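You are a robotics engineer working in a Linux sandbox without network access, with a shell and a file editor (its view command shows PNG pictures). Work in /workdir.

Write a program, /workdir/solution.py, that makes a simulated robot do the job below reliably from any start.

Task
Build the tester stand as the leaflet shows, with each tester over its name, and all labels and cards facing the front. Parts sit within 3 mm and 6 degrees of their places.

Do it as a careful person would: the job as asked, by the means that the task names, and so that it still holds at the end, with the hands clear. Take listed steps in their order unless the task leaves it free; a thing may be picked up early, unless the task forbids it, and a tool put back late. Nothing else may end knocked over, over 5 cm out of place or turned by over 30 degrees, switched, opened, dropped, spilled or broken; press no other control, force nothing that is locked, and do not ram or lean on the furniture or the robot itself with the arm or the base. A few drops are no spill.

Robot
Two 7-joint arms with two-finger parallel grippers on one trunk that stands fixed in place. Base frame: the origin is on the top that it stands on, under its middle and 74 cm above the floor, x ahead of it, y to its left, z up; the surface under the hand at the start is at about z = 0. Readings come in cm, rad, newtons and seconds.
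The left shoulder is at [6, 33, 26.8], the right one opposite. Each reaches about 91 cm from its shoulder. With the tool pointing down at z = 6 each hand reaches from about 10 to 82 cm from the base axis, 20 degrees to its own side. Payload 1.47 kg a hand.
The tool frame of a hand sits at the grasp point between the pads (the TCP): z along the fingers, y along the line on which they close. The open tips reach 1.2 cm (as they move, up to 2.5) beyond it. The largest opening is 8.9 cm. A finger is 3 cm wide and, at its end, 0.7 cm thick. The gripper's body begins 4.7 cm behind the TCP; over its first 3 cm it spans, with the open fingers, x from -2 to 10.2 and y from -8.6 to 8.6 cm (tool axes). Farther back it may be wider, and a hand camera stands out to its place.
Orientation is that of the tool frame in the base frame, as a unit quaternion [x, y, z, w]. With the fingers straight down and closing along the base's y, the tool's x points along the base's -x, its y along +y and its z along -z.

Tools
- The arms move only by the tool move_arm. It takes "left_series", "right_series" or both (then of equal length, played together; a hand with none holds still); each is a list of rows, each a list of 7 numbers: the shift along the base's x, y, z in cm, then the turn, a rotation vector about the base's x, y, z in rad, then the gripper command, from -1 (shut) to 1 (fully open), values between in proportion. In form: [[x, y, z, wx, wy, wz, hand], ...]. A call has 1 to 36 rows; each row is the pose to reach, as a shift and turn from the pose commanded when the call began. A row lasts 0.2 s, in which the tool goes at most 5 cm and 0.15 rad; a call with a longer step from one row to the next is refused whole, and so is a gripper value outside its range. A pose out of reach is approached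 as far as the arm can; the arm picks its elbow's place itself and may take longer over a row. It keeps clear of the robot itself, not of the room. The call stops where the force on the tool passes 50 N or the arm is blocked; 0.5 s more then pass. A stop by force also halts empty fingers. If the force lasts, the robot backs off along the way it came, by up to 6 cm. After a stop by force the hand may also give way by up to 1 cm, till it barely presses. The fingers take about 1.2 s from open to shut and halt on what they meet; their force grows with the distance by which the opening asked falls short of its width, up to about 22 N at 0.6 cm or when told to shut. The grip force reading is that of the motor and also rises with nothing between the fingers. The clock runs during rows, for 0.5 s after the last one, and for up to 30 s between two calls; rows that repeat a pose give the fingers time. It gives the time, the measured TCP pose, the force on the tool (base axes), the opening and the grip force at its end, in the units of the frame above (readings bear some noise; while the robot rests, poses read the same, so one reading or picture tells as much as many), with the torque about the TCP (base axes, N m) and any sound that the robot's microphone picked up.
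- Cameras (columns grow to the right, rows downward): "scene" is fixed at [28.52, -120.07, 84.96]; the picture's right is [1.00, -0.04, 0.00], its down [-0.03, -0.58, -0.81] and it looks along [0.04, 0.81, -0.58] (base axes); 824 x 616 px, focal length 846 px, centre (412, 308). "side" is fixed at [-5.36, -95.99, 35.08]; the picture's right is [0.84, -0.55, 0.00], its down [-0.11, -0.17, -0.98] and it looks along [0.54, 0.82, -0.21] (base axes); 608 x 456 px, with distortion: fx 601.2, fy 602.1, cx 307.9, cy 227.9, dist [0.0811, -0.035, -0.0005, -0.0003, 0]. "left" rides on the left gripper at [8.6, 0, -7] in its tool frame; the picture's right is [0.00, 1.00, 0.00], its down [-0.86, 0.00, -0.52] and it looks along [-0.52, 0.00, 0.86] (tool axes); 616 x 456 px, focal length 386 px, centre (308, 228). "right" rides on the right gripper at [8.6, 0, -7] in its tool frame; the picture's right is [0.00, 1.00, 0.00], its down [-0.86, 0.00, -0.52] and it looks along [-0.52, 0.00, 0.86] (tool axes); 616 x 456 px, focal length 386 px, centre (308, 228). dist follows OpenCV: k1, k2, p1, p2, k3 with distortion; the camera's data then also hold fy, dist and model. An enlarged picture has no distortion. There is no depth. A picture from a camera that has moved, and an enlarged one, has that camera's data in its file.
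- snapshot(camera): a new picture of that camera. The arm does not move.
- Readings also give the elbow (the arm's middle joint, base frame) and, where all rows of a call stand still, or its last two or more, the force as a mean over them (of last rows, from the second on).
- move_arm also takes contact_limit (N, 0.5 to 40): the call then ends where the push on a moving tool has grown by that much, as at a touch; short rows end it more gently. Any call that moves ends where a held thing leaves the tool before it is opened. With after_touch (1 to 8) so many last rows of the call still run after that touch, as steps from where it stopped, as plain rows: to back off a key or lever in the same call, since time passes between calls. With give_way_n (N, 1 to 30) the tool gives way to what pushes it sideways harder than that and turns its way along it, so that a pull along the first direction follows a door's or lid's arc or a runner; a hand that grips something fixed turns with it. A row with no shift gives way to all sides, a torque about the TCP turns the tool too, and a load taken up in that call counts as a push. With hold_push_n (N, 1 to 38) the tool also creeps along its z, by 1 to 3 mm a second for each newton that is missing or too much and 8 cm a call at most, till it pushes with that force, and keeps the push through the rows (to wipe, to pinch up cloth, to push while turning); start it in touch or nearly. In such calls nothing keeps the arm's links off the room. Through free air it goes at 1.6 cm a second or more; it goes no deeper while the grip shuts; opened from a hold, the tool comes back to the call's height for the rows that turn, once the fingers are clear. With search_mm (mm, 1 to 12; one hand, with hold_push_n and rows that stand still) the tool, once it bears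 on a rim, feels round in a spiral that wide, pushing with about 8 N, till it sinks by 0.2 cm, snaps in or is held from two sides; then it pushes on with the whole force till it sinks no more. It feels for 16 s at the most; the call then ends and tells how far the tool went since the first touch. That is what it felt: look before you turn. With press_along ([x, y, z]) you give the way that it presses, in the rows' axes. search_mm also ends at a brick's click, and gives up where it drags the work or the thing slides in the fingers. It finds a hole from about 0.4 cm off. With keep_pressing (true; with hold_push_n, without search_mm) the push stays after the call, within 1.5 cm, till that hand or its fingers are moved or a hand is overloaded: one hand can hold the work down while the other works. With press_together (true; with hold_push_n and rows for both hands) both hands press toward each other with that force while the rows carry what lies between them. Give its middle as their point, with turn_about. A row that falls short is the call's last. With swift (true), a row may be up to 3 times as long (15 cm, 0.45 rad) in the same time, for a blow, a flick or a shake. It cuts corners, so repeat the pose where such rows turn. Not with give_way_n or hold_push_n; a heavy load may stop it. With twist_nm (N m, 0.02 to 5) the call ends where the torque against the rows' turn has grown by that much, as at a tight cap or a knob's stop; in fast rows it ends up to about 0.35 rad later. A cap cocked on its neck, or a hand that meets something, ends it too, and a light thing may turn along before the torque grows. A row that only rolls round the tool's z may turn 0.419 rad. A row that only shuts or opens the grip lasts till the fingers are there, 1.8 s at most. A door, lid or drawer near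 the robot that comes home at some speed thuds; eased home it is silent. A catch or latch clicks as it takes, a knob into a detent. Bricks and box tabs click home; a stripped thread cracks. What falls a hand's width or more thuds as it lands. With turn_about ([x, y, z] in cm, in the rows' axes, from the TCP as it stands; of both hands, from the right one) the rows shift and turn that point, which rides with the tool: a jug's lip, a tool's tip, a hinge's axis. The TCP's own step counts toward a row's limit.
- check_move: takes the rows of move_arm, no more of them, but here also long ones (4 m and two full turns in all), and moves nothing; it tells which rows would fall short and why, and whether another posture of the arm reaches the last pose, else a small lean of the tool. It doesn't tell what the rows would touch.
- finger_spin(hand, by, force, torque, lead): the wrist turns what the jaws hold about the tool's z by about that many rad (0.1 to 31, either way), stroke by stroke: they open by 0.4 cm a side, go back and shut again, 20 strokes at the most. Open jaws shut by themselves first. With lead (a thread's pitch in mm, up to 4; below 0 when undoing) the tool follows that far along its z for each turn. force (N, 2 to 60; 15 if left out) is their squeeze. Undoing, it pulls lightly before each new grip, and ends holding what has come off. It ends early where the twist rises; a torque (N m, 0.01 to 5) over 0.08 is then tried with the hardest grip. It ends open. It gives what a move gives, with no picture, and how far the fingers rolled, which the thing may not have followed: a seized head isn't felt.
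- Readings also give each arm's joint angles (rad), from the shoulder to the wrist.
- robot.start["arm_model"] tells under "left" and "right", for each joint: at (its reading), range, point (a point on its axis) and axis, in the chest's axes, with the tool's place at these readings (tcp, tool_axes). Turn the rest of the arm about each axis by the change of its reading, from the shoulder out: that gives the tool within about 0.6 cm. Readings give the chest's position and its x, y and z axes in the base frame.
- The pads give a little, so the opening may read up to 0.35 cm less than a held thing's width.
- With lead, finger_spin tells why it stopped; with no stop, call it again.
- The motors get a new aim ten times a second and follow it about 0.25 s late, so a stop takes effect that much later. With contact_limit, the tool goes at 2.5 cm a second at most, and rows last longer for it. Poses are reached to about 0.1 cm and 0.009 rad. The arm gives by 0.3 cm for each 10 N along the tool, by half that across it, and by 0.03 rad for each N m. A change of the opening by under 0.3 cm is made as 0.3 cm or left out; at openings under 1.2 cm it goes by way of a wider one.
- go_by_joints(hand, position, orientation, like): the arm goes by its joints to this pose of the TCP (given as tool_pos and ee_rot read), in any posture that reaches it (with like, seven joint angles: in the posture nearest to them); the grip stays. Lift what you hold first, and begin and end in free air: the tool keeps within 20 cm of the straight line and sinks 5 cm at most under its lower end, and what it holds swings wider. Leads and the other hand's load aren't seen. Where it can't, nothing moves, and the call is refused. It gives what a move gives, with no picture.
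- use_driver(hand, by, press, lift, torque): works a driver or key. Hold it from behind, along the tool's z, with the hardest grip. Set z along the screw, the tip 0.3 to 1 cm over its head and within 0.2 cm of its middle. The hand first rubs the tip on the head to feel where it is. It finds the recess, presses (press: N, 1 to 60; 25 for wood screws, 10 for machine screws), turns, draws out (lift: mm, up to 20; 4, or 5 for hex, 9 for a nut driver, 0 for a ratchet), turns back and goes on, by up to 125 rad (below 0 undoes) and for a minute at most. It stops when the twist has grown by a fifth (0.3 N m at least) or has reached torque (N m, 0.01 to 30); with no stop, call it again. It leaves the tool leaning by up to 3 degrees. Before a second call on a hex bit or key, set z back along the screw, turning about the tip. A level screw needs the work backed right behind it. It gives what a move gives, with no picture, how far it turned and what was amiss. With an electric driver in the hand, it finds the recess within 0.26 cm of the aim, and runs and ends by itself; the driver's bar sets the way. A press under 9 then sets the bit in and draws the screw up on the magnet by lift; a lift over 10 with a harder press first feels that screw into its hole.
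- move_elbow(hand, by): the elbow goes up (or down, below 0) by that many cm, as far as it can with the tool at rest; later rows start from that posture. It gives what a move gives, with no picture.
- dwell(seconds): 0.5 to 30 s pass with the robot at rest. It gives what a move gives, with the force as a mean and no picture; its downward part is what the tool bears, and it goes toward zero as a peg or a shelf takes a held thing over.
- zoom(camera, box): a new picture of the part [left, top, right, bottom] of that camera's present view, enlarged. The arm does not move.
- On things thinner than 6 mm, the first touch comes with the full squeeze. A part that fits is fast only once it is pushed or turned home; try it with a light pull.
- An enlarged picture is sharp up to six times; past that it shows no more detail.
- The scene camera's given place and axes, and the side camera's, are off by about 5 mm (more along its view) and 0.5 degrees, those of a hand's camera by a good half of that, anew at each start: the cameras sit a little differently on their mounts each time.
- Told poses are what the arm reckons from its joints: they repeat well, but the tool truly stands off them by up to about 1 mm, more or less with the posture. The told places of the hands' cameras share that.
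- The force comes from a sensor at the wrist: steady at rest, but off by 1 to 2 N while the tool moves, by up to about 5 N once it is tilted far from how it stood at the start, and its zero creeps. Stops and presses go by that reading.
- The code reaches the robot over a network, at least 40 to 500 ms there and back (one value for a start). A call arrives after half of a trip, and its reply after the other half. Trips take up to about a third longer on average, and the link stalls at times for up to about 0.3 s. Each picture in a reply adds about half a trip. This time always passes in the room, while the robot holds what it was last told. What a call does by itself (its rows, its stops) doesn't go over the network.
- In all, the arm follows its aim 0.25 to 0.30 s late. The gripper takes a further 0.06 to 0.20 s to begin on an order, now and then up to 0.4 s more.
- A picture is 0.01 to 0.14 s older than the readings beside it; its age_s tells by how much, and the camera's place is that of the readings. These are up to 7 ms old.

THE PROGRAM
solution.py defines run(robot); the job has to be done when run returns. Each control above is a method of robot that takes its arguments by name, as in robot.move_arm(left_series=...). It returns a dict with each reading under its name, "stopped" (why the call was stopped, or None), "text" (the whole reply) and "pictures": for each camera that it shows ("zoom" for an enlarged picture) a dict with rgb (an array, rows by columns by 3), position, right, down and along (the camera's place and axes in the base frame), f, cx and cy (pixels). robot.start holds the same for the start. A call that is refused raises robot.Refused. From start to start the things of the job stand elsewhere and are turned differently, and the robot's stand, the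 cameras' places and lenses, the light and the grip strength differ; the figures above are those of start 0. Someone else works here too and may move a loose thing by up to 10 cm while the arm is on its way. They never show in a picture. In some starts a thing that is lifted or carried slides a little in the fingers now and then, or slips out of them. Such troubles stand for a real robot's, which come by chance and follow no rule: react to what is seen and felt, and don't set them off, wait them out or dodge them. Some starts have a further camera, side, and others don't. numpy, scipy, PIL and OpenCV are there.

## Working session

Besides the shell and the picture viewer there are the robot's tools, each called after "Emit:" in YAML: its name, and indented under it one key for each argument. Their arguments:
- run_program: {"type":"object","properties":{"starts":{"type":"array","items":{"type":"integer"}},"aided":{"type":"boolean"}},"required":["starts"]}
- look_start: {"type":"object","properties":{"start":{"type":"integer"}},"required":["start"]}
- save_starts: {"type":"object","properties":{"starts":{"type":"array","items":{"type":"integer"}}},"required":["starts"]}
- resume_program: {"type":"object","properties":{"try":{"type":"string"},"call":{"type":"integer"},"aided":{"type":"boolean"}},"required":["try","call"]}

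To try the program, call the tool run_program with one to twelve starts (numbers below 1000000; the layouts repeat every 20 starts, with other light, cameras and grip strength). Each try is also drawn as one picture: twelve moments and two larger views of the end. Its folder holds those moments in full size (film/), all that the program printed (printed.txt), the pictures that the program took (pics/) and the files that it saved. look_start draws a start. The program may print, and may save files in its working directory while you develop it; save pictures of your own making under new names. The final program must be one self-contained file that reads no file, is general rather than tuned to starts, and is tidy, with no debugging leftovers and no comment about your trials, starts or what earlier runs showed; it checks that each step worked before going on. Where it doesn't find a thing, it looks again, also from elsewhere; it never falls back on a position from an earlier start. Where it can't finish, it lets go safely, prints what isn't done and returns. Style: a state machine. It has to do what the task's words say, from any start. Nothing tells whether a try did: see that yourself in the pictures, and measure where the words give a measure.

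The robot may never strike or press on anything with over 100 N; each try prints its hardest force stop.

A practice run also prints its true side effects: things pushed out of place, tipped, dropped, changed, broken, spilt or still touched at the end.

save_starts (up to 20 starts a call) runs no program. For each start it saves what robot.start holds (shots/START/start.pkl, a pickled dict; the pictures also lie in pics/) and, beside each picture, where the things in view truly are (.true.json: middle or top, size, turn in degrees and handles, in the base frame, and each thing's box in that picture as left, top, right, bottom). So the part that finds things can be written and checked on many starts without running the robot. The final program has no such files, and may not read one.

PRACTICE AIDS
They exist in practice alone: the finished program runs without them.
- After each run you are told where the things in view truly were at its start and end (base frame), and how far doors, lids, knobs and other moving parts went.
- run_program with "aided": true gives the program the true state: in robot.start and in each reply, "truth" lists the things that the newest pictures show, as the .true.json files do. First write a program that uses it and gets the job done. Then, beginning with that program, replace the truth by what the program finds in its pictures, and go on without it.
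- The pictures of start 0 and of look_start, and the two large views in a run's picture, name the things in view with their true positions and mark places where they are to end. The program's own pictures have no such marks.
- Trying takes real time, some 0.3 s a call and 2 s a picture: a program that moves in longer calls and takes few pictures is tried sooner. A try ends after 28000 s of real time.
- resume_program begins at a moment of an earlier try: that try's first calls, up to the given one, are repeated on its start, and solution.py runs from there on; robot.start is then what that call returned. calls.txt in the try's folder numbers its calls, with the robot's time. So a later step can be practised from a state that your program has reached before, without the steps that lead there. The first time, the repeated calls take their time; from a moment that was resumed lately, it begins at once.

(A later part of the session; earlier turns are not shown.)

```bash
cd /workdir && sed -n 1,85p src/e_parts.py; cat src/i_move.py
```

```text
# ---------------------------------------------------------------- the kit

STAND_TOP = 2.4
BACK_ROW, MIDDLE_ROW, FRONT_ROW = 4.23, -0.19, -4.4
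SOCKET_X, POCKET_X = 9.18, 7.22
CHAMFER = 0.125
TOUCH_SPAN = 1.5
FINGERS_DOWN = pose(turn=[[0, -1, 0], [-1, 0, 0], [0, 0, -1]])

# Colours as shares of the stand's white.
SLATE, GOLD, YELLOW, PLUM = (0.32, 0.38, 0.44), (0.76, 0.61, 0.27), (0.75, 0.64, 0.17), (0.23, 0.11, 0.17)
WINE, BROWN, SKY, WHITE = (0.29, 0.13, 0.16), (0.5, 0.35, 0.24), (0.31, 0.4, 0.48), (0.72, 0.73, 0.74)
ORANGE, GREEN, PAPER = (0.53, 0.29, 0.17), (0.27, 0.37, 0.34), (0.64, 0.61, 0.55)


@dataclass
class Grasp:
    """The tool's pose in a part's frame, the width between the pads and how much it is disliked."""
    tool: np.ndarray
    width: float
    cost: float

    @property
    def approach_opening(self):
        return round(min(self.width + 1.8, OPEN), 1)

    @property
    def release_opening(self):
        return round(self.width + 1.0, 1)


class Touch(Grasp):
    """The two fingertips, width apart, set on a part's upper face to drag it."""

    approach_opening = release_opening = property(lambda self: self.width)


def grasps(widths, points, bite, leans):
    """Pinches at the given points, bite cm up the pads, leaning about the line on which they close.

    widths maps the hand's turn (0: its camera in front) to the part's width there and a cost.
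    A point is an offset from the part's axis toward the camera, a height and a cost.
    """
    found = []
    for (turn, (width, cost)), (offset, height, extra), lean in itertools.product(widths.items(), points, leans):
        tool = spin(EZ, turn) @ shift(0, -offset, height) @ spin(EX, lean) @ FINGERS_DOWN @ shift(z=bite - finger_tip(width))
        found.append(Grasp(tool, width, cost + extra + abs(lean) / 40))
    return found


def low_grasps(shape, widths, height):
    """Pinches for a part that lies on its side, with the fingers' ends just above the floor."""
    found = []
    leans = [lean * way for lean in (45, 60, 90, 115, 135) for way in (1, -1)]
    for (turn, width), lean, gap in itertools.product(widths.items(), leans, (0.4, 0.6, 0.8)):
        below_axis = shape.bounds[1][1 if turn % 180 == 0 else 0] - gap
        bite = (below_axis - 1.5 * abs(np.cos(np.radians(lean)))) / abs(np.sin(np.radians(lean)))
        if below_axis > 0.09:
            found += grasps({turn: width}, [(0, height, 3 * gap)], bite, [lean])
    return found


def upended(height):
    """The turn that swaps a part's foot and top."""
    return shift(z=height) @ spin(EX, 180)


def both_ways(width, depth, depth_cost):
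    return {0: (width, 0), 180: (width, 0), 90: (depth, depth_cost), 270: (depth, depth_cost)}


class Thing(Placed):
    """Something in the room, with the latest pictures that showed it where it is now.

    colours maps each colour that it has to the range of heights at which it shows.
    """

    reversible = False

    def __init__(self, name, shape, T=None, colours=()):
        super().__init__(T, shape)
        self.name, self.known, self.views = name, False, []
        self.colours = colours if isinstance(colours, dict) else dict.fromkeys(colours, (-np.inf, np.inf))


# ---------------------------------------------------------------- getting about

LOOK_FLOOR = 20.0


def bearing_merit(target, azimuth, elevation):
    """Rates a camera's place by how nearly it lies in a direction from the target (azimuth 0: in front)."""
    wanted = carry(spin(EZ, azimuth) @ spin(EY, elevation), -EX)
    return lambda eye: -np.degrees(np.arccos(np.clip(unit(eye - target) @ wanted, -1, 1))) / 15


class Mover:
    """Takes the hands along planned routes, the idle one out of the other's way."""

    def __init__(self, rig, planner):
        self.rig, self.planner = rig, planner
        self.working = None

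    def hand(self, side):
        return Thing("hand", gripper_shape(self.rig.width(side), True), self.rig.tool(side))

    def go(self, side, end, load=None, roll=None):
        """Returns whether there was a way, and if a roll is given, one that leaves the wrist so."""
        legs = self.free_route(side, end, load, roll)
        if not legs and self.idles_about(other(side)):
            self.park(other(side))
            legs = self.free_route(side, end, load, roll)
        stopped = legs and self.rig.follow(side, legs)
        if stopped:
            raise Trouble(f"the {side} hand was stopped on its way: {stopped}")
        return bool(legs)

    def free_route(self, side, end, load, roll):
        for legs, after in self.planner.routes_from_here(side, end, load):
            if (roll is None or abs(after - roll) < 180) and self.passes_other_hand(side, legs, load):
                if self.rig.reaches(side, legs):
                    return legs
        return None

    def idles_about(self, side):
        return self.working != side and not self.rig.in_home_posture(side)

    def make_room(self, side, legs):
        """Returns whether the working arm can follow the legs, if need be after parking the other one."""
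        if self.idles_about(other(side)) and not self.rig.reaches(side, legs):
            self.park(other(side))
        return self.rig.reaches(side, legs)

    def passes_other_hand(self, side, legs, load):
        points = gripper_skin(round(self.rig.width(side), 1), 3.0)
        if load:
            points = np.vstack([points, carry(load.held, load.part.corners)])
        swept = np.vstack([carry(T, points) for leg in legs for T in leg.even(4, 15)])
        hand, room = self.hand(other(side)), 8.0 if self.idles_about(other(side)) else 3.0
        return hand.shape.distance(carry(inverse(hand.T), swept)).min() > room

    def go_home(self, side):
        """Returns whether there was a way."""
        rig, home = self.rig, self.rig.home(side)
        if apart(rig.tool(side), home)[0] < 3:
            return True
        legs = next((legs for legs, _ in self.planner.routes_from_here(side, home) if rig.reaches(side, legs)), None)
        return bool(legs) and not rig.follow(side, legs)

    def park(self, side):
        """Brings an arm home, if need be after the other one, or else by its joints from high above the work."""
        rig = self.rig
        if not (self.go_home(side) or self.working != other(side) and self.go_home(other(side)) and self.go_home(side)):
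            here = rig.tool(side)
            rig.follow(side, [Leg(here, raised(here, max(0.0, 36 - here[2, 3])))])
        if not rig.in_home_posture(side):
            if rig.tool(side)[2, 3] < 28:
                raise Trouble(f"the {side} hand can't rise")
            rig.take_home_posture(side)

    def vantages(self, side, target, distance, merit):
        """Tool poses, well above the work, from which the camera has the target in its middle."""
        planner, found = self.planner, []
        obstacles = planner.kit.obstacles() + [self.hand(other(side))] * (self.working == other(side))
        for yaw, lean in itertools.product(range(-135, 136, 15), (-30, -15, 0, 10, 20, 30)):
            tool = self.rig.viewpoint(side, target, distance, yaw, lean, 4)
            cost = planner.stretch_cost(side, tool) + abs(yaw) / 400
            if cost < np.inf:
                found.append((cost - merit(carry(tool, self.rig.on_tool[side][:3, 3])), tool))
        for _, tool in sorted(found, key=lambda entry: entry[0]):
            points = carry(tool, gripper_skin(round(self.rig.width(side), 1), 3.0))
            if points[:, 2].min() > LOOK_FLOOR and clearance(points, obstacles, 5.0) > 3.5:
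                yield tool

    def look(self, side, target, distance, merit):
        """Brings a camera to the best place that it can reach. Returns whether it reached any."""
        return any(self.go(side, tool) for tool in itertools.islice(self.vantages(side, target, distance, merit), 8))

    def nudge(self, side, target):
        """Corrects the tool's pose finely: a small lift on the way frees the joints of their friction."""
        here = self.rig.tool(side)
        way = Leg(raised(here, 0.3), raised(target, 0.4)).even(1.0, 3)
        stopped = self.rig.play(side, way + [way[-1], raised(target, 0.15), target, target])
        if stopped:
            raise Trouble(f"the {side} hand was stopped in a small move: {stopped}")
```

```bash
cd /workdir && cat src/k_job.py
```

```text
# ---------------------------------------------------------------- the job

ROUNDS_PER_PART = 10
PLACE_TOLERANCE, TURN_TOLERANCE = 0.3, 6.0
SLACK = 0.05
TOUCH = 4.0
HEAVIEST_PART = 2.5


class Job:
    """The state machine: each state is a method that returns the next one."""

    def __init__(self, robot):
        self.rig, self.kit = Rig(robot), Kit()
        self.planner = Planner(self.rig, self.kit)
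        self.mover = Mover(self.rig, self.planner)
        self.eyes = Eyes(self.rig, self.kit, self.mover)
        self.part = self.plan = self.load = None
        self.surveyed, self.tare = False, 0.0
        self.rounds = collections.Counter()

    def run(self):
        state = self.survey
        while state:
            try:
                state = state()
            except (Trouble, self.rig.robot.Refused) as trouble:
                print(f"Trouble: {trouble}.")
                state = self.recover

    @property
    def side(self):
        return self.plan.side

    def spend_round(self, what, limit):
        self.rounds[what] += 1
        return self.rounds[what] <= limit

    def survey(self):
        """Calibrates both cameras on the stand and finds the boards and parts."""
        kit, eyes = self.kit, self.eyes
        for side, board in zip(SIDES, (kit.card_board, kit.tester_board)):
            self.mover.park(other(side))
            for _ in range(3):
                eyes.find(kit.stand, [side])
                if eyes.calibrate(side):
                    break
            else:
                raise Trouble("the stand can't be measured")
            views = eyes.hunt(board, kit.likely_place(board), [side])
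            for part in kit.parts:
                if kit.home(part) is board:
                    eyes.search(part, views, board.middle())
        for part in kit.parts:
            if not part.known:
                eyes.find(part)
        self.surveyed = True
        return self.choose

    def choose(self):
        """Takes up the first step of the leaflet that is not done."""
        self.part = next((part for part in self.kit.parts if not part.seated), None)
        if self.part is None:
            return self.review
        return self.locate if self.spend_round(self.part, ROUNDS_PER_PART) else self.finish

    def locate(self):
        part = self.part
        self.eyes.find(part)
        if part.fallen:
            self.eyes.inspect(part)
        if part.label and not self.eyes.read_label(part):
            raise Trouble(f"the front of the {part.name} can't be told")
        if self.in_place(part) and self.seat([part], self.eyes.front_pictures([part])):
            return self.choose
        return self.make_plan

    def in_place(self, part):
        distance, angle = min(apart(part.T, self.kit.seat_line(part, seat)) for seat in self.planner.seats(part))
        return distance < PLACE_TOLERANCE and angle < TURN_TOLERANCE

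    def seat(self, parts, views):
        """Notes which of the parts the pictures show in place. Returns whether all are."""
        seen = self.eyes.measure_seated(parts, views)
        for part in parts:
            part.on_stand = inverse(self.kit.stand.T) @ part.T if part in seen and self.in_place(part) else None
            if not part.seated:
                print(f"The {part.name} is not seen in its place.")
        return all(part.seated for part in parts)

    def make_plan(self):
        for side in SIDES:
            self.mover.park(side)
        for plan in self.planner.plans(self.part, self.rounds["relays", self.part]):
            if self.planner.workable(self.part, plan):
                self.plan, self.part.T = plan, plan.start
                return self.approach
        raise Trouble(f"no hand can take the {self.part.name}")

    def hover(self):
        return self.planner.hover(self.part, self.part.T, self.plan.grasp)

    def approach(self):
        """Brings the open hand over the part and makes sure that nothing there was moved meanwhile."""
        part, side, eyes = self.part, self.side, self.eyes
        self.rig.grip(side, self.plan.grasp.approach_opening)
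        if not self.mover.go(side, self.hover(), roll=self.plan.roll):
            raise Trouble(f"the way to the {part.name} is barred")
        if not eyes.track(side, part):
            print(f"The {part.name} is not where it was.")
            eyes.hunt(part, part.middle())
            return self.choose
        views = [self.rig.snapshot(side)]
        strays = [thing for thing in self.kit.things(part) if eyes.has_strayed(thing, views)
                  and thing not in (self.kit.card_board, self.kit.tester_board)]
        if strays and self.spend_round(("strays", part), 1):
            eyes.take_stock(nearer_first(strays[0].middle()), strays[0].middle())
            return self.choose
        return self.drag if isinstance(self.plan.grasp, Touch) else self.take

    def drag(self):
        rig, part, side, plan = self.rig, self.part, self.side, self.plan
        self.mover.nudge(side, self.hover())
        touch = part.T @ plan.grasp.tool
        if rig.feel(side, raised(touch, 0.8), 0.5, TOUCH) or not rig.feel(side, raised(touch, -0.8), 0.1, TOUCH - 1):
            raise Trouble(f"the fingers missed the {part.name}")
        here, move = rig.tool(side), plan.goal @ inverse(plan.start)
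        rig.rub(side, move @ here)
        part.T, part.views = rig.tool(side) @ inverse(here) @ part.T, []
        self.rise(side)
        return self.choose

    def take(self):
        rig, part, grasp, side = self.rig, self.part, self.plan.grasp, self.side
        self.mover.nudge(side, self.hover())
        target = part.T @ grasp.tool
        touched = rig.feel(side, target, 0.5, TOUCH + 1)
        if touched and rig.tool(side)[2, 3] > target[2, 3] + 0.4:
            raise Trouble(f"the fingers met something at the {part.name}")
        if not self.eyes.track(side, part) or apart(target, part.T @ grasp.tool)[0] > 0.6:
            raise Trouble(f"the {part.name} is not between the fingers")
        target = part.T @ grasp.tool
        target[2, 3] = rig.tool(side)[2, 3] + (0.25 if touched else max(-0.1, target[2, 3] - rig.tool(side)[2, 3]))
        if apart(rig.tool(side), target)[0] > 0.08:
            self.mover.nudge(side, target)
        self.tare = rig.weight(side)
        rig.grip(side, 0.0)
        if abs(rig.width(side) - grasp.width + 0.15) > 0.45:
            raise Trouble(f"the grip on the {part.name} missed")
        held = inverse(rig.tool(side)) @ part.T
        self.load = Load(part, grasp, held, held, part.T)
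        self.mover.working, part.views = side, []
        return self.lift

    def lift(self):
        rig, side = self.rig, self.side
        stopped = rig.feel(side, raised(rig.tool(side), self.planner.lift_height(self.part, self.part.T)), 0.5, 12)
        if stopped:
            raise Trouble(f"lifting the {self.part.name} ended early: {stopped}")
        if rig.weight(side) - self.tare > HEAVIEST_PART:
            rig.feel(side, self.load.origin @ inverse(self.load.held), 0.2, TOUCH)
            self.let_go()
            raise Trouble(f"the {self.part.name} was caught on something")
        if not self.holds():
            raise Trouble(f"the {self.part.name} did not come up")
        return self.carry

    def holds(self):
        return (abs(self.rig.width(self.side) - self.load.grasp.width + 0.15) < 0.45
                and self.eyes.check_load(self.side, self.load))

    def goal(self, height):
        """The tool pose that has the part that high over where it is to go."""
        goal = self.kit.seat_line(self.part, self.plan.goal) if self.plan.final else self.plan.goal
        return raised(goal, height) @ inverse(self.load.held)

    def carry(self):
        if not self.mover.go(self.side, self.goal(CARRY_GAP + self.plan.final * self.part.depth), self.load):
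            raise Trouble(f"the way with the {self.part.name} is barred")
        self.part.T = self.rig.tool(self.side) @ self.load.held
        return self.align if self.plan.final else self.set_down

    def miss(self):
        """How far the part's foot is from lying straight over its mouth."""
        wanted = self.kit.seat_line(self.part, self.plan.goal)
        foot = self.part.corners[::2]
        now = self.rig.tool(self.side) @ self.load.held
        return np.linalg.norm((carry(now, foot) - carry(wanted, foot))[:, :2], axis=1).max()

    def align(self):
        """Measures the part against its seat and corrects till it hangs straight over it."""
        part, side, azimuths = self.part, self.side, [45, 8]
        for round_ in range(5):
            if not self.eyes.measure_load(side, self.load, azimuths):
                raise Trouble(f"the {part.name} is not in the hand")
            azimuths.reverse()
            if not self.mover.make_room(side, [Leg(self.rig.tool(side), self.goal(part.drop))]):
                raise Trouble(f"the {side} arm can't bring the {part.name} down to its seat")
            first_miss = self.miss()
            for _ in range(3):
                if round_ and self.miss() < SLACK:
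                    break
                self.mover.nudge(side, self.goal(part.depth + HOVER_GAP))
            if round_ and first_miss < 3 * SLACK:
                return self.insert
        raise Trouble(f"the {part.name} does not come to rest over its seat")

    def insert(self):
        """Lowers the part, slowly through the mouth and onto the seat, till it bears."""
        rig, part, side = self.rig, self.part, self.side
        start = rig.tool(side)
        height = start[2, 3] - self.goal(0)[2, 3]
        end = part.drop or -0.3
        heights = [height]
        while heights[-1] > end:
            slow = heights[-1] > part.depth - 0.4 or heights[-1] < 0.8
            heights.append(max(end, heights[-1] - (0.1 if slow else 0.35)))
        rig.play(side, [raised(start, h - height) for h in heights[1:]], contact_limit=TOUCH)
        left = rig.tool(side)[2, 3] - self.goal(0)[2, 3]
        if left < part.drop + 0.25:
            return self.release
        if not self.spend_round(part, ROUNDS_PER_PART):
            raise Trouble(f"the {part.name} does not go in")
        rig.feel(side, start, 0.4, 12)
        return self.align

    def set_down(self):
        rig, side = self.rig, self.side
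        if not self.holds():
            raise Trouble(f"the {self.part.name} is not in the hand")
        self.rounds["relays", self.part] += 1
        self.mover.nudge(side, self.goal(CARRY_GAP))
        rig.feel(side, self.goal(0.6), 0.5, TOUCH)
        rig.feel(side, self.goal(-0.5), 0.1, TOUCH)
        self.let_go()
        self.mover.working = None
        return self.choose

    def let_go(self):
        rig, part, side, grasp = self.rig, self.part, self.side, self.load.grasp
        part.T = rig.tool(side) @ self.load.held
        rig.grip(side, grasp.release_opening)
        self.load = None
        self.rise(side)

    def rise(self, side):
        here = self.rig.tool(side)
        self.rig.feel(side, raised(here, self.hover()[2, 3] - here[2, 3]), 0.5, TOUCH + 2)

    def release(self):
        self.let_go()
        return self.verify

    def verify(self):
        part = self.part
        part.T = self.kit.seat_line(part, self.plan.goal)
        sides = [self.side] + [other(self.side)] * self.eyes.watch_seat(other(self.side), part, 45)
        self.seat([part], [view for side in sides for view in self.eyes.seat_pictures(side, part)])
        self.mover.working = None
        return self.choose

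    def review(self):
        """Looks the finished stand over from the front; what is amiss is taken up again."""
        kit = self.kit
        self.eyes.find(kit.stand)
        views = self.eyes.front_pictures(kit.parts)
        self.seat(kit.parts, views)
        for part, view in zip(itertools.cycle([kit.stand, *kit.parts]), views):
            if part in kit.parts and part.label and shows_print(view, part, kit.things(part)) is False:
                print(f"The {part.name} does not face the front.")
                part.on_stand = None
        done = all(part.seated for part in kit.parts)
        return self.finish if done or not self.spend_round("review", 2) else self.choose

    def recover(self):
        """Goes on with a part that is still held, or else gets the hands clear and looks anew."""
        if not self.spend_round("recover", 12):
            return self.finish
        if self.load and self.holds():
            self.withdraw(self.side)
            self.eyes.find(self.kit.stand, [other(self.side)])
            return self.carry
        lost, self.load, self.mover.working = self.load, None, None
        for side in SIDES:
            if self.rig.opening[side] == 0:
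                self.rig.grip(side, self.plan.grasp.release_opening)
            self.withdraw(side)
        if lost:
            self.eyes.hunt(self.part, self.rig.tool(self.side)[:3, 3])
        return self.choose if self.surveyed else self.survey

    def withdraw(self, side):
        here = self.rig.tool(side)
        if here[2, 3] < 22:
            self.rig.feel(side, raised(here, 22 - here[2, 3]), 0.5, 12)

    def put_back(self):
        """Returns a held part to where it was taken from or, failing that, lowers it where it is."""
        with contextlib.suppress(Trouble):
            self.mover.go(self.side, raised(self.load.origin, 4.5) @ inverse(self.load.held), self.load)
        here = self.rig.tool(self.side)
        self.rig.feel(self.side, raised(here, -(here @ self.load.held)[2, 3]), 0.3, TOUCH)
        self.let_go()

    def finish(self):
        self.mover.working = None
        with contextlib.suppress(Trouble, self.rig.robot.Refused):
            if self.load:
                self.put_back()
            for side in SIDES:
                self.mover.park(side)
        undone = [part.name for part in self.kit.parts if not part.seated]
        print("Not done: " + ", ".join(undone) + "." if undone else "The tester stand is built.")


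def run(robot):
    Job(robot).run()
```

```bash
cd /workdir && cat src/j_eyes.py
```

```text
# ---------------------------------------------------------------- looking

DOUBTFUL, SEEN, FOUND, FAIR, SURE = 0.5, 0.65, 0.75, 0.82, 0.9
MOUNT_ERROR = [0.3, 0.3, 0.6, 0.3, 0.3, 0.3]
ARM_ERROR = [0.05, 0.05, 0.05, 0.07, 0.07, 0.07]
ARMS_APART = [0.1, 0.1, 0.1, 0.12, 0.12, 0.12]
SOCKETED = [0.1, 0.1, 0.04, 0.4, 0.4, 1.0]
STANDING = [1.0, 1.0, 0.04, 0.2, 0.2, 10]
LYING = [1.0, 1.0, 0.06, 1.0, 1.0, 10]
RESTING = [1.0, 1.0, 0.3, 4, 4, 10]
TUMBLED = [0.5, 0.5, 0.5, 8, 8, 8]
STAND_ERROR = [0.3, 0.3, 0.1, 0.15, 0.15, 1.0]
SEAT_PLAY = [0.03, 0.03, 0.02, 0.3, 0.3, 0.5]
SLOT_PLAY, SLOT_LEAN = [0.1, 0.03, 0.02, 1.0, 0.3, 0.5], 4.0
MATE_ERROR = [0.1, 0.1, 0.05, 1.0, 1.0, 1.0]
GRIP_ERROR = [0.3, 0.08, 0.3, 0.7, 3.0, 2.0]
WIDE, NARROW = (1.0, 0.6, 0.3, 0.15, 0.1), (0.3, 0.15, 0.1)
SAGS = (0.0, 0.5, 1.0, 1.5, 2.0, 2.5)
SWINGS = (-6, 6, -14, 14, -25, 25)


def nearer_first(place):
    return SIDES if place[1] > 0 else SIDES[::-1]


class Eyes:
    """Keeps the poses of the things true to what the hands' cameras show."""

    def __init__(self, rig, kit, mover):
        self.rig, self.kit, self.mover = rig, kit, mover

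    def picture(self, side, thing, margin=2.0, error=None):
        return self.rig.close_up(side, carry(thing.T, thing.corners), margin, error)

    def settle(self, thing, views, spread, reaches):
        """Fits a thing to pictures, of which the last is trusted most."""
        free = {thing: spread, **{view.error: (ARM_ERROR, view.told) for view in views[:-1]}}
        free.update({view.error: (MOUNT_ERROR, view.told) for view in views if view.mount.white is None})
        for view in views:
            view.error.T = np.eye(4)
        fit(views, [thing], free, reaches, self.kit.things(thing))

    def ways_to_rest(self, thing):
        """How a thing may rest near its pose, the most bound first: each a pose and its likely error."""
        ways = [(socket @ spin(EZ, 180 * (socket[:3, 0] @ thing.T[:3, 0] < 0)), SOCKETED)
                for socket in self.kit.sockets(thing) if apart(socket, thing.T)[0] < 1.0 and not thing.fallen]
        about = pose(thing.middle())
        ways.append((self.kit.laid_flat(thing, thing.T), (LYING, about) if thing.fallen else STANDING))
        return ways + [(thing.T, (TUMBLED if thing.fallen else RESTING, about))] * isinstance(thing, Part)

    def best_rest(self, thing, views, rating):
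        """Gives a thing the pose nearby that explains the pictures best. Returns its rating."""
        best, best_pose = 0.0, thing.T
        for (thing.T, spread), reaches in itertools.product(self.ways_to_rest(thing), (NARROW, WIDE)):
            self.settle(thing, views, spread, reaches)
            score = rating()
            if score > best + 0.03 and self.kit.has_room(thing):
                best, best_pose = score, thing.T
            if best > SURE:
                break
        thing.T = best_pose
        return best

    def track(self, side, thing):
        """Refines a thing's pose from where the hand is. Returns whether it is about where it was thought."""
        view, before, others = self.picture(side, thing), thing.T, self.kit.things(thing)
        for views in [thing.views[-2:] + [view]] + [[view]] * bool(thing.views):
            score = self.best_rest(thing, views, lambda: min(support([v], thing, others) for v in views))
            enough = SEEN if has_colours([view], thing, others) else SURE
            if score > enough and thing.displacement(before, thing.T) < 1.0:
                thing.views = views
                self.kit.follow_stand()
                return True
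            thing.T = before
        return False

    def overlook(self, sides, at, azimuth=0.0, elevation=72.0):
        """Brings the camera of one of the sides over a place. Returns that side, or None."""
        at = np.array([at[0], at[1], 3.0])
        return next((side for side in sides if self.mover.look(side, at, 42, bearing_merit(at, azimuth, elevation))), None)

    def scan(self, sides, at, thing=None):
        """Pictures of a place from three directions, enlarged if they are to show one thing."""
        posted = (self.overlook(sides, at, *bearing) for bearing in ((-55, 58), (55, 58), (0, 72)))
        return [self.picture(side, thing) if thing else self.rig.snapshot(side) for side in posted if side]

    def inspect(self, part):
        """Measures a fallen part closely and tells its pose from those that look like it."""
        views, others, seen = self.scan(nearer_first(part.middle()), part.middle(), part), self.kit.things(part), []
        for part.T in [part.T @ turn for turn in (np.eye(4), *part.lookalikes)]:
            self.best_rest(part, views, lambda: support(views, part, others))
            seen.append((evidence(views, part, others), part.T))
        part.T = max(seen, key=lambda entry: entry[0])[1]
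        part.views = [view for view in views if support([view], part, others) > FOUND]
        if len(part.views) < 2:
            part.known = False
            raise Trouble(f"it is not clear how the {part.name} lies")

    def weigh(self, thing, views):
        """How well pictures show a thing near its pose, and those that do; in doubt a closer look decides."""
        others = self.kit.things(thing)
        score = self.best_rest(thing, views, lambda: support(views, thing, others, least=0.45))
        if score < DOUBTFUL or not has_colours(views, thing, others):
            return 0.0, []
        if score < SURE:
            close = self.picture(views[-1].side, thing)
            if is_clear(close, thing, others):
                wide, views = views, views + [close]
                score = self.best_rest(thing, views, lambda: np.average(
                    [support(wide, thing, others, least=0.45), support([close], thing, others)], weights=(1, 2)))
        return score, [view for view in views if support([view], thing, others, least=0.45) > FOUND]

    def search(self, thing, views, near):
        """Looks for a thing in pictures of a place: in its sockets, standing, fallen. Returns whether it is there."""
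        kit, before = self.kit, thing.T
        free = [T for T in kit.sockets(thing) if all(apart(T, part.T)[0] > 1 for part in kit.things(thing))]
        best, best_pose, best_views = 0.0, None, []
        for tries, least, enough in ((free, SEEN, SEEN), (guesses(views, thing, kit, near, False), FOUND, SURE),
                                     (guesses(views, thing, kit, near, True), FOUND, SURE)):
            for thing.T in itertools.islice(tries, 8):
                score, showing = self.weigh(thing, views)
                if score > max(best, least):
                    best, best_pose, best_views = score, thing.T, showing
                if best > enough:
                    break
            if best > min(enough, FAIR):
                break
        if best_pose is None:
            thing.T = before
            return False
        thing.T, thing.views, thing.known = best_pose, best_views, True
        if isinstance(thing, Part) and thing.displacement(before, thing.T) > 0.6:
            thing.on_stand = None
        kit.follow_stand()
        return True

    def has_strayed(self, thing, views):
        """Whether the pictures show the place of a thing well, and show that it is not there."""
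        others = self.kit.things(thing)
        clear = [view for view in views if view.mount.white is not None and is_clear(view, thing, others)]
        return bool(clear) and (support(clear, thing, others, 0.2) < 0.45 or not has_colours(clear, thing, others))

    def take_stock(self, sides, at, *but):
        """Looks a place over and finds anew what has strayed there. Returns the pictures."""
        views = self.scan(sides, at)
        for thing in self.kit.things(*but):
            if self.has_strayed(thing, views):
                self.search(thing, views, thing.middle())
        return views

    def hunt(self, thing, near, sides=None):
        """Searches for a thing around a place, and then all over the table."""
        thing.known = False
        everywhere = [np.array([27.0, y, 0]) for y in (-28, 0, 28)]
        for place in [near] + sorted(everywhere, key=lambda place: abs(place[1] - near[1])):
            views = self.take_stock(sides or nearer_first(place), place)
            if views and self.search(thing, views, place):
                return views
        raise Trouble(f"the {thing.name} is not to be seen")

    def find(self, thing, sides=None):
        """Finds a thing where it was, or else wherever it is."""
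        near = thing.middle() if thing.known else self.kit.likely_place(thing)
        side = thing.known and self.overlook(sides or nearer_first(near), near)
        if not (side and self.track(side, thing)):
            self.hunt(thing, near, sides)

    def calibrate(self, side):
        """Finds how a camera sits on its hand, from views of the stand from several sides."""
        stand, mount, views = self.kit.stand, self.rig.mount[side], []
        middle = carry(stand.T, EZ * STAND_TOP)
        for azimuth, elevation, distance in ((0, 82, 34), (-75, 58, 35), (0, 50, 38), (75, 58, 35)):
            if self.mover.look(side, middle, distance, bearing_merit(middle, azimuth, elevation)):
                views.append(self.picture(side, stand, 1.5))
        for errors, reaches in (({}, WIDE), ({view.error: (ARM_ERROR, view.told) for view in views}, NARROW[1:])):
            stand.T = levelled(stand.T, 0.0)
            fit(views, [stand], {stand: [1.0, 1.0, 0.03, 0.02, 0.02, 3.0], mount: MOUNT_ERROR, **errors}, reaches)
        if len(views) < 3 or min(support([view], stand) for view in views) < SEEN:
            return False
        plain = carry(stand.T, list(itertools.product((-7, -4, 4, 7), (-3, 3), [STAND_TOP])))
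        mount.white = np.median(np.vstack([sample(view.rgb, view.project(plain)[0]) for view in views]), axis=0)
        stand.views = []
        return True

    def face_merit(self, part):
        """Rates a camera's place by how well it sees one of a part's two faces."""
        others = self.kit.things(part)

        def merit(eye):
            ray = unit(carry(inverse(part.T), eye) - EZ * part.height / 2)
            points = carry(part.T, part.label_points(-np.sign(ray[1]), 3))
            hidden = np.any([thing.hides(points.reshape(-1, 3), eye, 0.3) for thing in others], axis=0)
            return 6 * abs(ray[1]) * (1 - 1.5 * hidden.mean())
        return merit

    def read_label(self, part):
        """Turns a part's frame so that its front is the printed face. Returns whether it could tell."""
        for side in nearer_first(part.middle()):
            if self.mover.look(side, part.middle(), 38, self.face_merit(part)) and self.track(side, part):
                printed = shows_print(part.views[-1], part, self.kit.things(part))
                if printed is not None:
                    from_front = carry(inverse(part.T), part.views[-1].eye)[1] < 0
                    part.T = part.T @ spin(EZ, 0 if printed == from_front else 180)
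                    return True
        return False

    def watch_seat(self, watcher, part, azimuth):
        """Brings the free hand's camera to where it sees a part over its seat. Returns whether it could."""
        stand = self.kit.stand
        mouth = carry(stand.T @ part.seat, EZ * (part.depth + 1))
        keys = carry(raised(stand.T @ part.seat, part.depth + 0.3), part.corners[::2] * [1.05, 1.05, 0])
        blockers = self.kit.things(part, stand, *self.kit.posts) + [self.mover.hand(other(watcher))]
        outward = -np.sign(self.rig.shoulder[watcher][1])
        bearing = bearing_merit(mouth, heading(stand.T) + 90 + outward * (90 - azimuth), 40)

        def merit(eye):
            return bearing(eye) - 4 * np.any([thing.hides(keys, eye, 0.1) for thing in blockers], axis=0).mean()
        return self.mover.look(watcher, mouth, 40, merit)

    def seat_pictures(self, side, part):
        """Pictures of a part and its seat from one place: a wide one and close ones of what has to meet."""
        error, stand = Placed(), self.kit.stand
        mouth = raised(stand.T @ part.seat, part.depth)
        groups = np.split(part.corners[::2], 2 if part is self.kit.header else 1)
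        whole = np.vstack([carry(part.T, part.corners), carry(stand.T, stand.corners)])
        return [self.rig.close_up(side, whole, 1.0, error)] + [
            self.rig.close_up(side, np.vstack([carry(part.T, group), carry(mouth, group)]), 3.0, error)
            for group in groups]

    def fit_load(self, tool, load, views):
        """Finds how a part lies in the fingers, where it may have slid. Returns whether it is there."""
        part, others, spread = load.part, self.kit.things(load.part), (GRIP_ERROR, tool)
        sagged = [raised(tool @ load.gripped, -sag) for sag in SAGS]
        score = best_fit(views, part, [(T, spread, NARROW) for T in [tool @ load.held, *sagged]], others, 0.96)
        if score < FAIR:
            tips = tool @ shift(z=finger_tip(load.grasp.width) - 1)
            swung = [tips @ spin(EY, swing) @ inverse(tips) @ T for swing in (0, *SWINGS) for T in sagged[::2]]
            tries = [(part.T, spread, NARROW[2:])] + [(T, spread, WIDE[1:]) for T in swung]
            score = best_fit(views, part, tries, others, FAIR)
        if score < SEEN:
            part.T = tool @ load.held
        load.held = inverse(tool) @ part.T
        return score >= SEEN

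    def check_load(self, side, load):
        """Looks whether a hand still holds its part, and how."""
        tool = self.rig.tool(side)
        load.part.T = tool @ load.held
        return self.fit_load(tool, load, [self.picture(side, load.part, 3.0)])

    def measure_load(self, side, load, azimuths):
        """Measures a held part against the stand with both hands' cameras. Returns whether both were seen."""
        kit, rig, part, stand = self.kit, self.rig, load.part, self.kit.stand
        tool = rig.tool(side)
        part.T, stand.T = tool @ load.held, levelled(stand.T, 0.0)
        watched = [view for azimuth in azimuths if self.watch_seat(other(side), part, azimuth)
                   for view in self.seat_pictures(other(side), part)]
        views = watched + self.seat_pictures(side, part)
        free = {stand: STAND_ERROR, part: (GRIP_ERROR, tool), **{view.error: (ARMS_APART, view.told) for view in watched}}
        mates = [mate for mate in kit.mates(part) if mate.seated]
        fit(views, [stand], {holder: free[holder] for holder in free if holder is not part}, WIDE, kit.things(stand))
        kit.follow_stand()
        if support(views, stand, kit.things(stand)) < SEEN:
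            raise Trouble("the stand has moved")
        if not self.fit_load(tool, load, views):
            return False
        free.update({mate: MATE_ERROR for mate in mates})
        fit(views, [stand, part, *mates], free, NARROW[1:], kit.things())
        for mate in mates:
            mate.on_stand = inverse(stand.T) @ mate.T
        kit.follow_stand()
        load.held, stand.views = inverse(tool) @ part.T, []
        return True

    def measure_seated(self, parts, views):
        """Measures parts that stand in their seats. Returns those that the pictures show there."""
        kit, stand = self.kit, self.kit.stand
        fit(views, [stand], {view.error: (ARMS_APART, view.told) for view in views}, NARROW, kit.things(stand))
        return [part for part in parts if self.fit_seated(part, views) > SEEN]

    def fit_seated(self, part, views):
        """Fits a part within the play of its seat, unless the pictures clearly show it elsewhere."""
        seat, others = self.kit.seat_line(part, part.T), self.kit.things(part)
        leans = (0, -SLOT_LEAN, SLOT_LEAN) if part is self.kit.ticket else (0,)
        play = SLOT_PLAY if part is self.kit.ticket else SEAT_PLAY
        snug = best_fit(views, part, [(seat @ spin(EX, lean), play, NARROW) for lean in leans], others, SURE)
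        if snug < FAIR:
            in_seat = part.T
            loose = best_fit(views, part, [(seat, RESTING, WIDE)], others, SURE)
            if loose > snug + 0.2:
                return loose
            part.T = in_seat
        return snug

    def front_pictures(self, parts):
        """Pictures of the stand and of parts on it, from the front left and the front right."""
        stand, views = self.kit.stand, []
        middle = carry(stand.T, EZ * 7)
        for side, azimuth in zip(SIDES, (-28, 28)):
            if self.mover.look(side, middle, 44, bearing_merit(middle, heading(stand.T) + 90 + azimuth, 42)):
                error = Placed()
                views += [self.picture(side, thing, 2.5, error) for thing in (stand, *parts)]
        return views
```

```bash
cd /workdir && cat src/f_robot.py; cat dev/t5.py dev/dbg.py dev/build.py
```

```text
# ---------------------------------------------------------------- the robot

SIDES = ("left", "right")
ROWS_PER_CALL = 36
ELBOW_HEIGHT = 50.0
DRAG_PUSH = 3.0
HOME_POSTURE = np.radians([30, -40, -35, 114, -22, 100, -121])


class Trouble(Exception):
    """A step did not work as meant."""


def other(side):
    return SIDES[1 - SIDES.index(side)]


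def wrapped(degrees):
    return (degrees + 180) % 360 - 180


def hand_yaw(tool):
    """The hand's turn about the vertical; 0 with its camera toward the robot."""
    return np.degrees(np.arctan2(-tool[0, 1], tool[1, 1]))


def hand_pose(at, yaw=0.0, lean=0.0):
    return pose(at) @ spin(EZ, yaw - 90) @ spin(EX, lean) @ FINGERS_DOWN


@dataclass
class Leg:
    """A straight move of the tool, during which it turns about the vertical by the given angle."""
    start: np.ndarray
    end: np.ndarray
    turn: float = 0.0

    def poses(self, shares):
        rest = step_between(self.start, pose(self.end[:3, 3], (spin(EZ, -self.turn) @ self.end)[:3, :3]))
        poses = [stepped(self.start, share * rest) for share in shares]
        for share, T in zip(shares, poses):
            T[:3, :3] = spin(EZ, share * self.turn)[:3, :3] @ T[:3, :3]
        return poses

    def count(self, cm, degrees):
        rest = apart(self.start, spin(EZ, -self.turn) @ self.end)[1]
        return int(max(apart(self.start, self.end)[0] / cm, (abs(self.turn) + rest) / degrees)) + 1

    def even(self, cm, degrees):
        count = self.count(cm, degrees)
        return self.poses(np.arange(1, count + 1) / count)

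    def eased(self, cm, degrees):
        count = self.count(cm, degrees)
        pace = np.minimum(1, (1 + np.minimum(np.arange(count + 2), np.arange(count + 2)[::-1])) / 3)
        return self.poses(np.cumsum(pace) / pace.sum()) + [self.end]


class Rig:
    """The two arms and their cameras."""

    def __init__(self, robot):
        self.robot, self.reply = robot, robot.start
        self.opening = {side: OPEN for side in SIDES}
        self.mount = {side: Mount() for side in SIDES}
        self.lens, self.on_tool, self.shoulder, self.roll_sign = {}, {}, {}, {}
        for side in SIDES:
            self.lens[side] = View(robot.start["pictures"][side], side)
            self.on_tool[side] = inverse(self.tool(side)) @ self.lens[side].told
            model = robot.start["arm_model"][side]
            self.shoulder[side] = np.add(robot.start["chest position"], model["point"][0])
            self.roll_sign[side] = -np.sign(np.dot(model["axis"][6], self.tool(side)[:3, 2]))

    def tool(self, side):
        return pose(self.reply[side + "_tool_pos"], Rotation.from_quat(self.reply[side + "_ee_rot"]).as_matrix())

    def home(self, side):
        return hand_pose((34, 1.45 * self.shoulder[side][1], 40), 60 * np.sign(self.shoulder[side][1]))

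    def width(self, side):
        return float(np.clip(self.reply[side + "_grip_width"], 0, OPEN))

    def roll(self, side):
        return np.degrees(self.reply[side + "_joint angles"][6])

    def rows(self, side, start, poses):
        rows, last = [], np.zeros(3)
        for T in poses:
            step = step_between(start, T)
            options = step[3:] + 2 * np.pi * np.outer((0, -1, 1), unit(step[3:]))
            last = options[np.argmin(np.linalg.norm(options - last, axis=1))]
            rows.append([*map(float, step[:3]), *map(float, last), 2 * self.opening[side] / OPEN - 1])
        return rows

    def reaches(self, side, legs):
        poses = [T for leg in legs for T in leg.even(25, 50)]
        try:
            reply = self.robot.check_move(**{side + "_series": self.rows(side, self.tool(side), poses)})
        except self.robot.Refused:
            return False
        return "fall short" not in reply["text"]

    def play(self, side, poses, **options):
        """Moves through the poses, one a row. Returns why the arm stopped early, or None."""
        start = self.tool(side)
        while poses:
            count = sum(1 for _ in itertools.takewhile(lambda T: apart(start, T)[1] < 165, poses[:ROWS_PER_CALL]))
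            rows = self.rows(side, start, poses[:count])
            self.reply = self.robot.move_arm(**{side + "_series": rows}, **options)
            start, poses = poses[count - 1], poses[count:]
            if self.reply["stopped"]:
                return self.reply["stopped"]
            distance, angle = apart(start, self.tool(side))
            if distance > 0.8 or angle > 3:
                return "fell short"
        return None

    def follow(self, side, legs, pace=4.0):
        stopped = self.play(side, [T for leg in legs for T in leg.eased(pace, 7.5)])
        sag = ELBOW_HEIGHT - self.reply[side + "_elbow"][2]
        if sag > 8 and not stopped:
            self.reply = self.robot.move_elbow(hand=side, by=float(sag))
        return stopped

    def weight(self, side):
        return -self.reply[side + "_contact_force"][2]

    def feel(self, side, target, pace, force):
        """Goes straight to the target, pace cm a row, but no further than a touch."""
        return self.play(side, Leg(self.tool(side), target).even(pace, 3), contact_limit=force)

    def rub(self, side, target):
        """Goes level to the target with a light push downward, in short strokes, till something holds it back."""
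        for stop in Leg(self.tool(side), target).even(2.5, 20):
            here = self.tool(side)
            self.play(side, Leg(here, raised(stop, here[2, 3] - stop[2, 3])).even(0.5, 4),
                      hold_push_n=DRAG_PUSH, press_along=[0, 0, -1])
            if self.reply["stopped"] or np.linalg.norm(self.reply[side + "_contact_force"][:2]) > 2 * DRAG_PUSH:
                break

    def in_home_posture(self, side):
        return np.abs(HOME_POSTURE - self.reply[side + "_joint angles"]).max() < 0.3

    def take_home_posture(self, side):
        """Goes home by the joints, which unwinds the wrist and lifts the elbow."""
        home = self.home(side)
        turn = Rotation.from_matrix(home[:3, :3]).as_quat()
        try:
            self.reply = self.robot.go_by_joints(
                hand=side, position=home[:3, 3].tolist(), orientation=turn.tolist(), like=HOME_POSTURE.tolist())
        except self.robot.Refused as refusal:
            if apart(self.tool(side), home)[0] > 3:
                raise Trouble(f"the {side} arm can't get out of the way") from refusal

    def grip(self, side, opening):
        self.opening[side] = opening
        self.play(side, [self.tool(side)])

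    def viewpoint(self, side, target, distance, yaw, lean, off_axis=0.0):
        """The tool pose at which the camera has the target that far away, off_axis degrees from its middle."""
        turn = hand_pose((0, 0, 0), yaw, lean)
        seen = carry(self.on_tool[side] @ spin(EX, off_axis), EZ * distance)
        return pose(target - carry(turn, seen)) @ turn

    def arm(self, side):
        shoulder = self.shoulder[side]
        return Arm([shoulder * (1, 1, 0), shoulder, self.reply[side + "_elbow"], carry(self.tool(side), -EZ * WRIST)])

    def view(self, side, picture, error):
        hands = [Placed(self.tool(s), gripper_shape(self.width(s), s != side)) for s in SIDES]
        return View(picture, side, self.mount[side], error, hands + [self.arm(s) for s in SIDES])

    def snapshot(self, side, error=None):
        return self.view(side, self.robot.snapshot(camera=side)["pictures"][side], error)

    def close_up(self, side, points, margin=1.0, error=None):
        """An enlarged picture of what surrounds the points."""
        lens = self.lens[side]
        lens.told, lens.mount = self.tool(side) @ self.on_tool[side], self.mount[side]
        pixels, depth = lens.project(np.atleast_2d(points))
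        pad = margin * lens.f / np.median(depth)
        low, high = np.clip([pixels.min(axis=0) - pad, pixels.max(axis=0) + pad], 0, lens.size)
        size = lens.size * np.clip(np.max((high - low) / lens.size), 1 / 6, 1)
        if size[0] > 0.9 * lens.size[0]:
            return self.snapshot(side, error)
        corner = np.clip((low + high - size) / 2, 0, lens.size - size)
        reply = self.robot.zoom(camera=side, box=[int(v) for v in (*corner, *(corner + size))])
        return self.view(side, reply["pictures"]["zoom"], error)
"""t5.py run call: plans offline for the part last looked at before that call"""
exec(open('/workdir/dev/lib.py').read())
run,n=sys.argv[1],int(sys.argv[2])
R=[r for r in pickle.load(open('/workdir/runs/'+run+'/rec.pkl','rb')) if r['n']<=n]; r=R[-1]
kit=rec_kit(r); part=[p for p in kit.parts if p.name==r['things'][0]][0]
for p in kit.parts:
    if apart(p.T,kit.seat_line(p,p.T))[0]<.3: p.on_stand=inverse(kit.stand.T)@p.T
rig=Rig(Fake(int(run.split('start')[1])%20)); pl=Planner(rig,kit); print(part.name,show(part.T))
def desc(p):
    g=p.grasp.tool; t=p.start@g
    return '%s %s%.1f at%.1f yaw %.0f>%.0f tilt %.0f'%(type(p.grasp).__name__,p.side[0].upper(),p.cost,g[2,3],hand_yaw(t),hand_yaw(p.goal@g),180-tilt(t))+('' if p.final else ' @'+show(p.goal)+' | '+desc(p.sequels[0]))
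t0=time.time(); last=None; k=0
for i,p in enumerate(pl.plans(part,0)):
    key=type(p.grasp),p.final,p.final or tilt(p.goal)>20
    k=k+1 if key==last else 0; last=key
    if k<2: print(i,'%.0fs'%(time.time()-t0),desc(p))
print('end %.0fs'%(time.time()-t0))
import pickle, time, json
np.set_printoptions(precision=2,suppress=True,linewidth=170)
_LOG=open('log.txt','w')
_ARM=open('arm.txt','w')
def log(*a): print(*a,file=_LOG,flush=True)
def show(T): return '%s y%.1f t%.1f'%(np.round(T[:3,3],2),heading(T),tilt(T))
NAMES={'stand':'tester stand','night lotion':'night lotion tester','foot talc':'foot talc tester','hand lotion':'hand lotion tester','left post':'grooved post','right post':'grooved post'}
class Proxy:
    def __init__(s,r): s.r=r; s.start=r.start; s.Refused=r.Refused; s.n=0; s.truth={}; s.take(r.start); s.t=0
    def take(s,rep):
        new={}
        for t in rep.get('truth') or []: new.setdefault(t['name'],[]).append(t)
        s.truth.update(new)
    def __getattr__(s,name):
        def call(**k):
            s.n+=1; rep=getattr(s.r,name)(**k); s.take(rep); s.t=rep.get('time_s',s.t)
            for p in (rep.get('pictures') or {}).values(): p['id']='%03d_%s'%(s.n,'zoom' if name=='zoom' else k.get('camera'))
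            if name=='check_move' and 'fall short' in rep['text']: log('      #%d short'%s.n,rep['text'][:150])
            if name in('move_arm','go_by_joints','move_elbow'):
                h='left' if 'left_series' in k or k.get('hand')=='left' else 'right'
                print(s.n,name,h,rep[h+'_tool_pos'],'yaw %.0f'%hand_yaw(pose(turn=Rotation.from_quat(rep[h+'_ee_rot']).as_matrix())),'q',np.degrees(rep[h+'_joint angles']).round().astype(int),'elbow',rep[h+'_elbow'],'easy %.0f'%JOB.planner.easy_roll(h,pose(rep[h+'_tool_pos'],Rotation.from_quat(rep[h+'_ee_rot']).as_matrix())),file=_ARM,flush=True)
                if rep['stopped'] or 'contact_limit' in k or 'sound' in rep['text']:
                    log('      #%d %s %s'%(s.n,name,h),rep[h+'_tool_pos'],'F',rep[h+'_contact_force'],'w',rep[h+'_grip_width'],(rep['stopped'] or '')[:75],{a:b for a,b in rep.items() if 'sound' in a} or '')
            return rep
        return call
def true_of(thing):
    c=PX.truth.get(NAMES.get(thing.name,thing.name))
    return min(c,key=lambda t:np.linalg.norm(np.array(t['centre'])-thing.middle())) if c else None
def versus(thing):
    t=true_of(thing)
    if not t: return ''
    o='err %s'%np.round(thing.middle()-t['centre'],2)
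    if t.get('yaw') is not None: o+=' dyaw %.1f'%wrapped(heading(thing.T)-t['yaw'])
    return o+(' ttilt %s'%t['tilt'] if t.get('tilt') else '')
def draw(view,things,others=()):
    im=np.ascontiguousarray((255*(view.rgb[:,:,::-1]/255.)**.8).astype('u1'))
    for t in things:
        m=EdgeMatch(view,t,.15,list(things)+list(others))
        if not len(m.local): continue
        close=(m.belief*(np.abs(m.found)<np.maximum(.05*m.scale,1)[:,None])).max(1)
        for p,c in zip(m.pixels,close): cv2.circle(im,(int(p[0]*8),int(p[1]*8)),8,(0,255,0) if c>.4 else (0,0,255),-1,cv2.LINE_AA,3)
    return im[::-1,::-1].copy()
VIEWS=[]; REC=[]
_vinit=View.__init__
def _vi(s,picture,*a,**k):
    _vinit(s,picture,*a,**k); s.id=picture.get('id'); s.truth=dict(PX.truth)
    if s.id: VIEWS.append(s)
View.__init__=_vi
def record(tag,things,views):
    kit=JOB.kit
    REC.append(dict(tag=tag,n=PX.n,things=[t.name for t in things],poses={t.name:t.T.copy() for t in kit.things()+list(things)},
        views=[dict(id=v.id,white=v.mount.white,mount=v.mount.T.copy(),error=v.error.T.copy(),side=v.side,hands=[(h.T,h.shape.boxes[0][0][1]*2,len(h.shape.boxes)) for h in v.limbs[:2]],arms=[a.balls for a in v.limbs[2:]],truth=v.truth) for v in views]))
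    del VIEWS[:-26]
    for v in VIEWS: v.blurs.clear()
def wrap(name,things_of):
    f=getattr(Eyes,name)
    def g(s,*a,**k):
        first=PX.n; r=None
        try:
            r=f(s,*a,**k); return r
        finally:
            things=things_of(s,*a); views=a[1] if name=='measure_seated' else [v for v in VIEWS if int(v.id.split('_')[0])>first]
            record(name,things,views)
            for t in things: log('    #%d %s %s %s -> %s'%(PX.n,name,t.name,a[0] if isinstance(a[0],str) else '',r if name!='measure_seated' else t in (r or [])),show(t.T),versus(t),'sup',[round(float(support([v],t,s.kit.things(t))),2) for v in views] if len(views)<10 else round(support(views,t,s.kit.things(t)),2))
    setattr(Eyes,name,g)
wrap('track',lambda s,side,t:[t]); wrap('calibrate',lambda s,side:[s.kit.stand])
wrap('measure_load',lambda s,side,load,*a:[load.part,s.kit.stand,*s.kit.mates(load.part)]); wrap('measure_seated',lambda s,parts,*a:[*parts,s.kit.stand])
wrap('inspect',lambda s,p:[p]); wrap('check_load',lambda s,side,load:[load.part])
_strayed=Eyes.has_strayed
def _st(s,thing,views):
    r=_strayed(s,thing,views)
    if r: record('strayed',[thing],views); log('    #%d STRAYED'%PX.n,thing.name,versus(thing),[round(float(support([v],thing,s.kit.things(thing),.2)),2) for v in views])
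    return r
Eyes.has_strayed=_st
_search=Eyes.search
def _se(s,thing,views,near):
    t0=time.process_time(); r=_search(s,thing,views,near); record('search',[thing],views); REC[-1]['near']=near; REC[-1]['ok']=r
    log('    #%d search %s -> %s'%(PX.n,thing.name,r),show(thing.T),versus(thing),'sup %.2f'%support(views,thing,s.kit.things(thing),least=.45),'cpu %.0f'%(time.process_time()-t0)); return r
Eyes.search=_se
_ink=ink
def ink(view,part,others):
    r=_ink(view,part,others); record('label',[part],[view]); log('    #%d ink'%PX.n,part.name,r and round(float(r),3)); return r
def wrap_state(name):
    f=getattr(Job,name)
    def g(s,*a):
        log('#%d t=%.0f rt=%.0f %s %s'%(PX.n,PX.t,time.time()-T0,name.upper(),s.part.name if s.part else ''))
        try: r=f(s,*a)
        except Exception as e: log('  TROUBLE',e); raise
        if name=='make_plan':
            p=s.plan; g=p.grasp.tool
            log('  plan',p.side,'cost %.1f w %.1f yaw %.0f>%.0f lean %.0f'%(p.cost,p.grasp.width,hand_yaw(s.part.T@g),hand_yaw(p.goal@g),np.degrees(np.arcsin(-g[2,0]))),'final' if p.final else 'relay '+show(p.goal))
        if name=='take' and s.load: log('  width %.2f'%s.rig.width(s.side),'held-nominal',step_between(inverse(s.load.grasp.tool),s.load.held)*[1,1,1,57,57,57])
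        if name=='lift': log('  weight %.1f'%(s.rig.weight(s.side)-s.tare))
        if name=='align' and s.load: log('  miss %.3f'%s.miss(),'held-nominal',step_between(inverse(s.load.grasp.tool),s.load.held)*[1,1,1,57,57,57])
        if name=='insert' and s.load: log('  left %.2f'%(s.rig.tool(s.side)[2,3]-s.goal(0)[2,3]))
        if name=='verify': log('  on stand',step_between(s.part.seat,inverse(s.kit.stand.T)@s.part.T)*[1,1,1,57,57,57])
        if name=='survey': log('  mounts',[step_between(np.eye(4),s.rig.mount[h].T)*[1,1,1,57,57,57] for h in SIDES])
        return r
    setattr(Job,name,g)
for _n,_f in list(vars(Job).items()):
    if callable(_f) and _f.__code__.co_argcount==1 and _n not in('run','miss','let_go','holds','put_back','hover'): wrap_state(_n)
def run(robot):
    global PX,JOB,T0
    T0=time.time(); PX=Proxy(robot); JOB=Job(PX)
    try: JOB.run()
    finally: pickle.dump(REC,open('rec.pkl','wb')); log('END cpu %.0f rss %.0f MB'%(time.process_time(),__import__('resource').getrusage(0).ru_maxrss/1e3))
"""build.py [tail.py ...]: concatenates src/ (and dev tails) into solution.py"""
import glob,sys,os
os.chdir('/workdir')
s=''.join(open(f).read() for f in sorted(glob.glob('src/*.py')))
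for t in sys.argv[1:]:
    s+='\n\n'+(open('dev/'+t).read() if t.endswith('.py') else t)+'\n'
open('solution.py','w').write(s)
compile(s,'solution.py','exec')
print(len(s.splitlines()),'lines')
```

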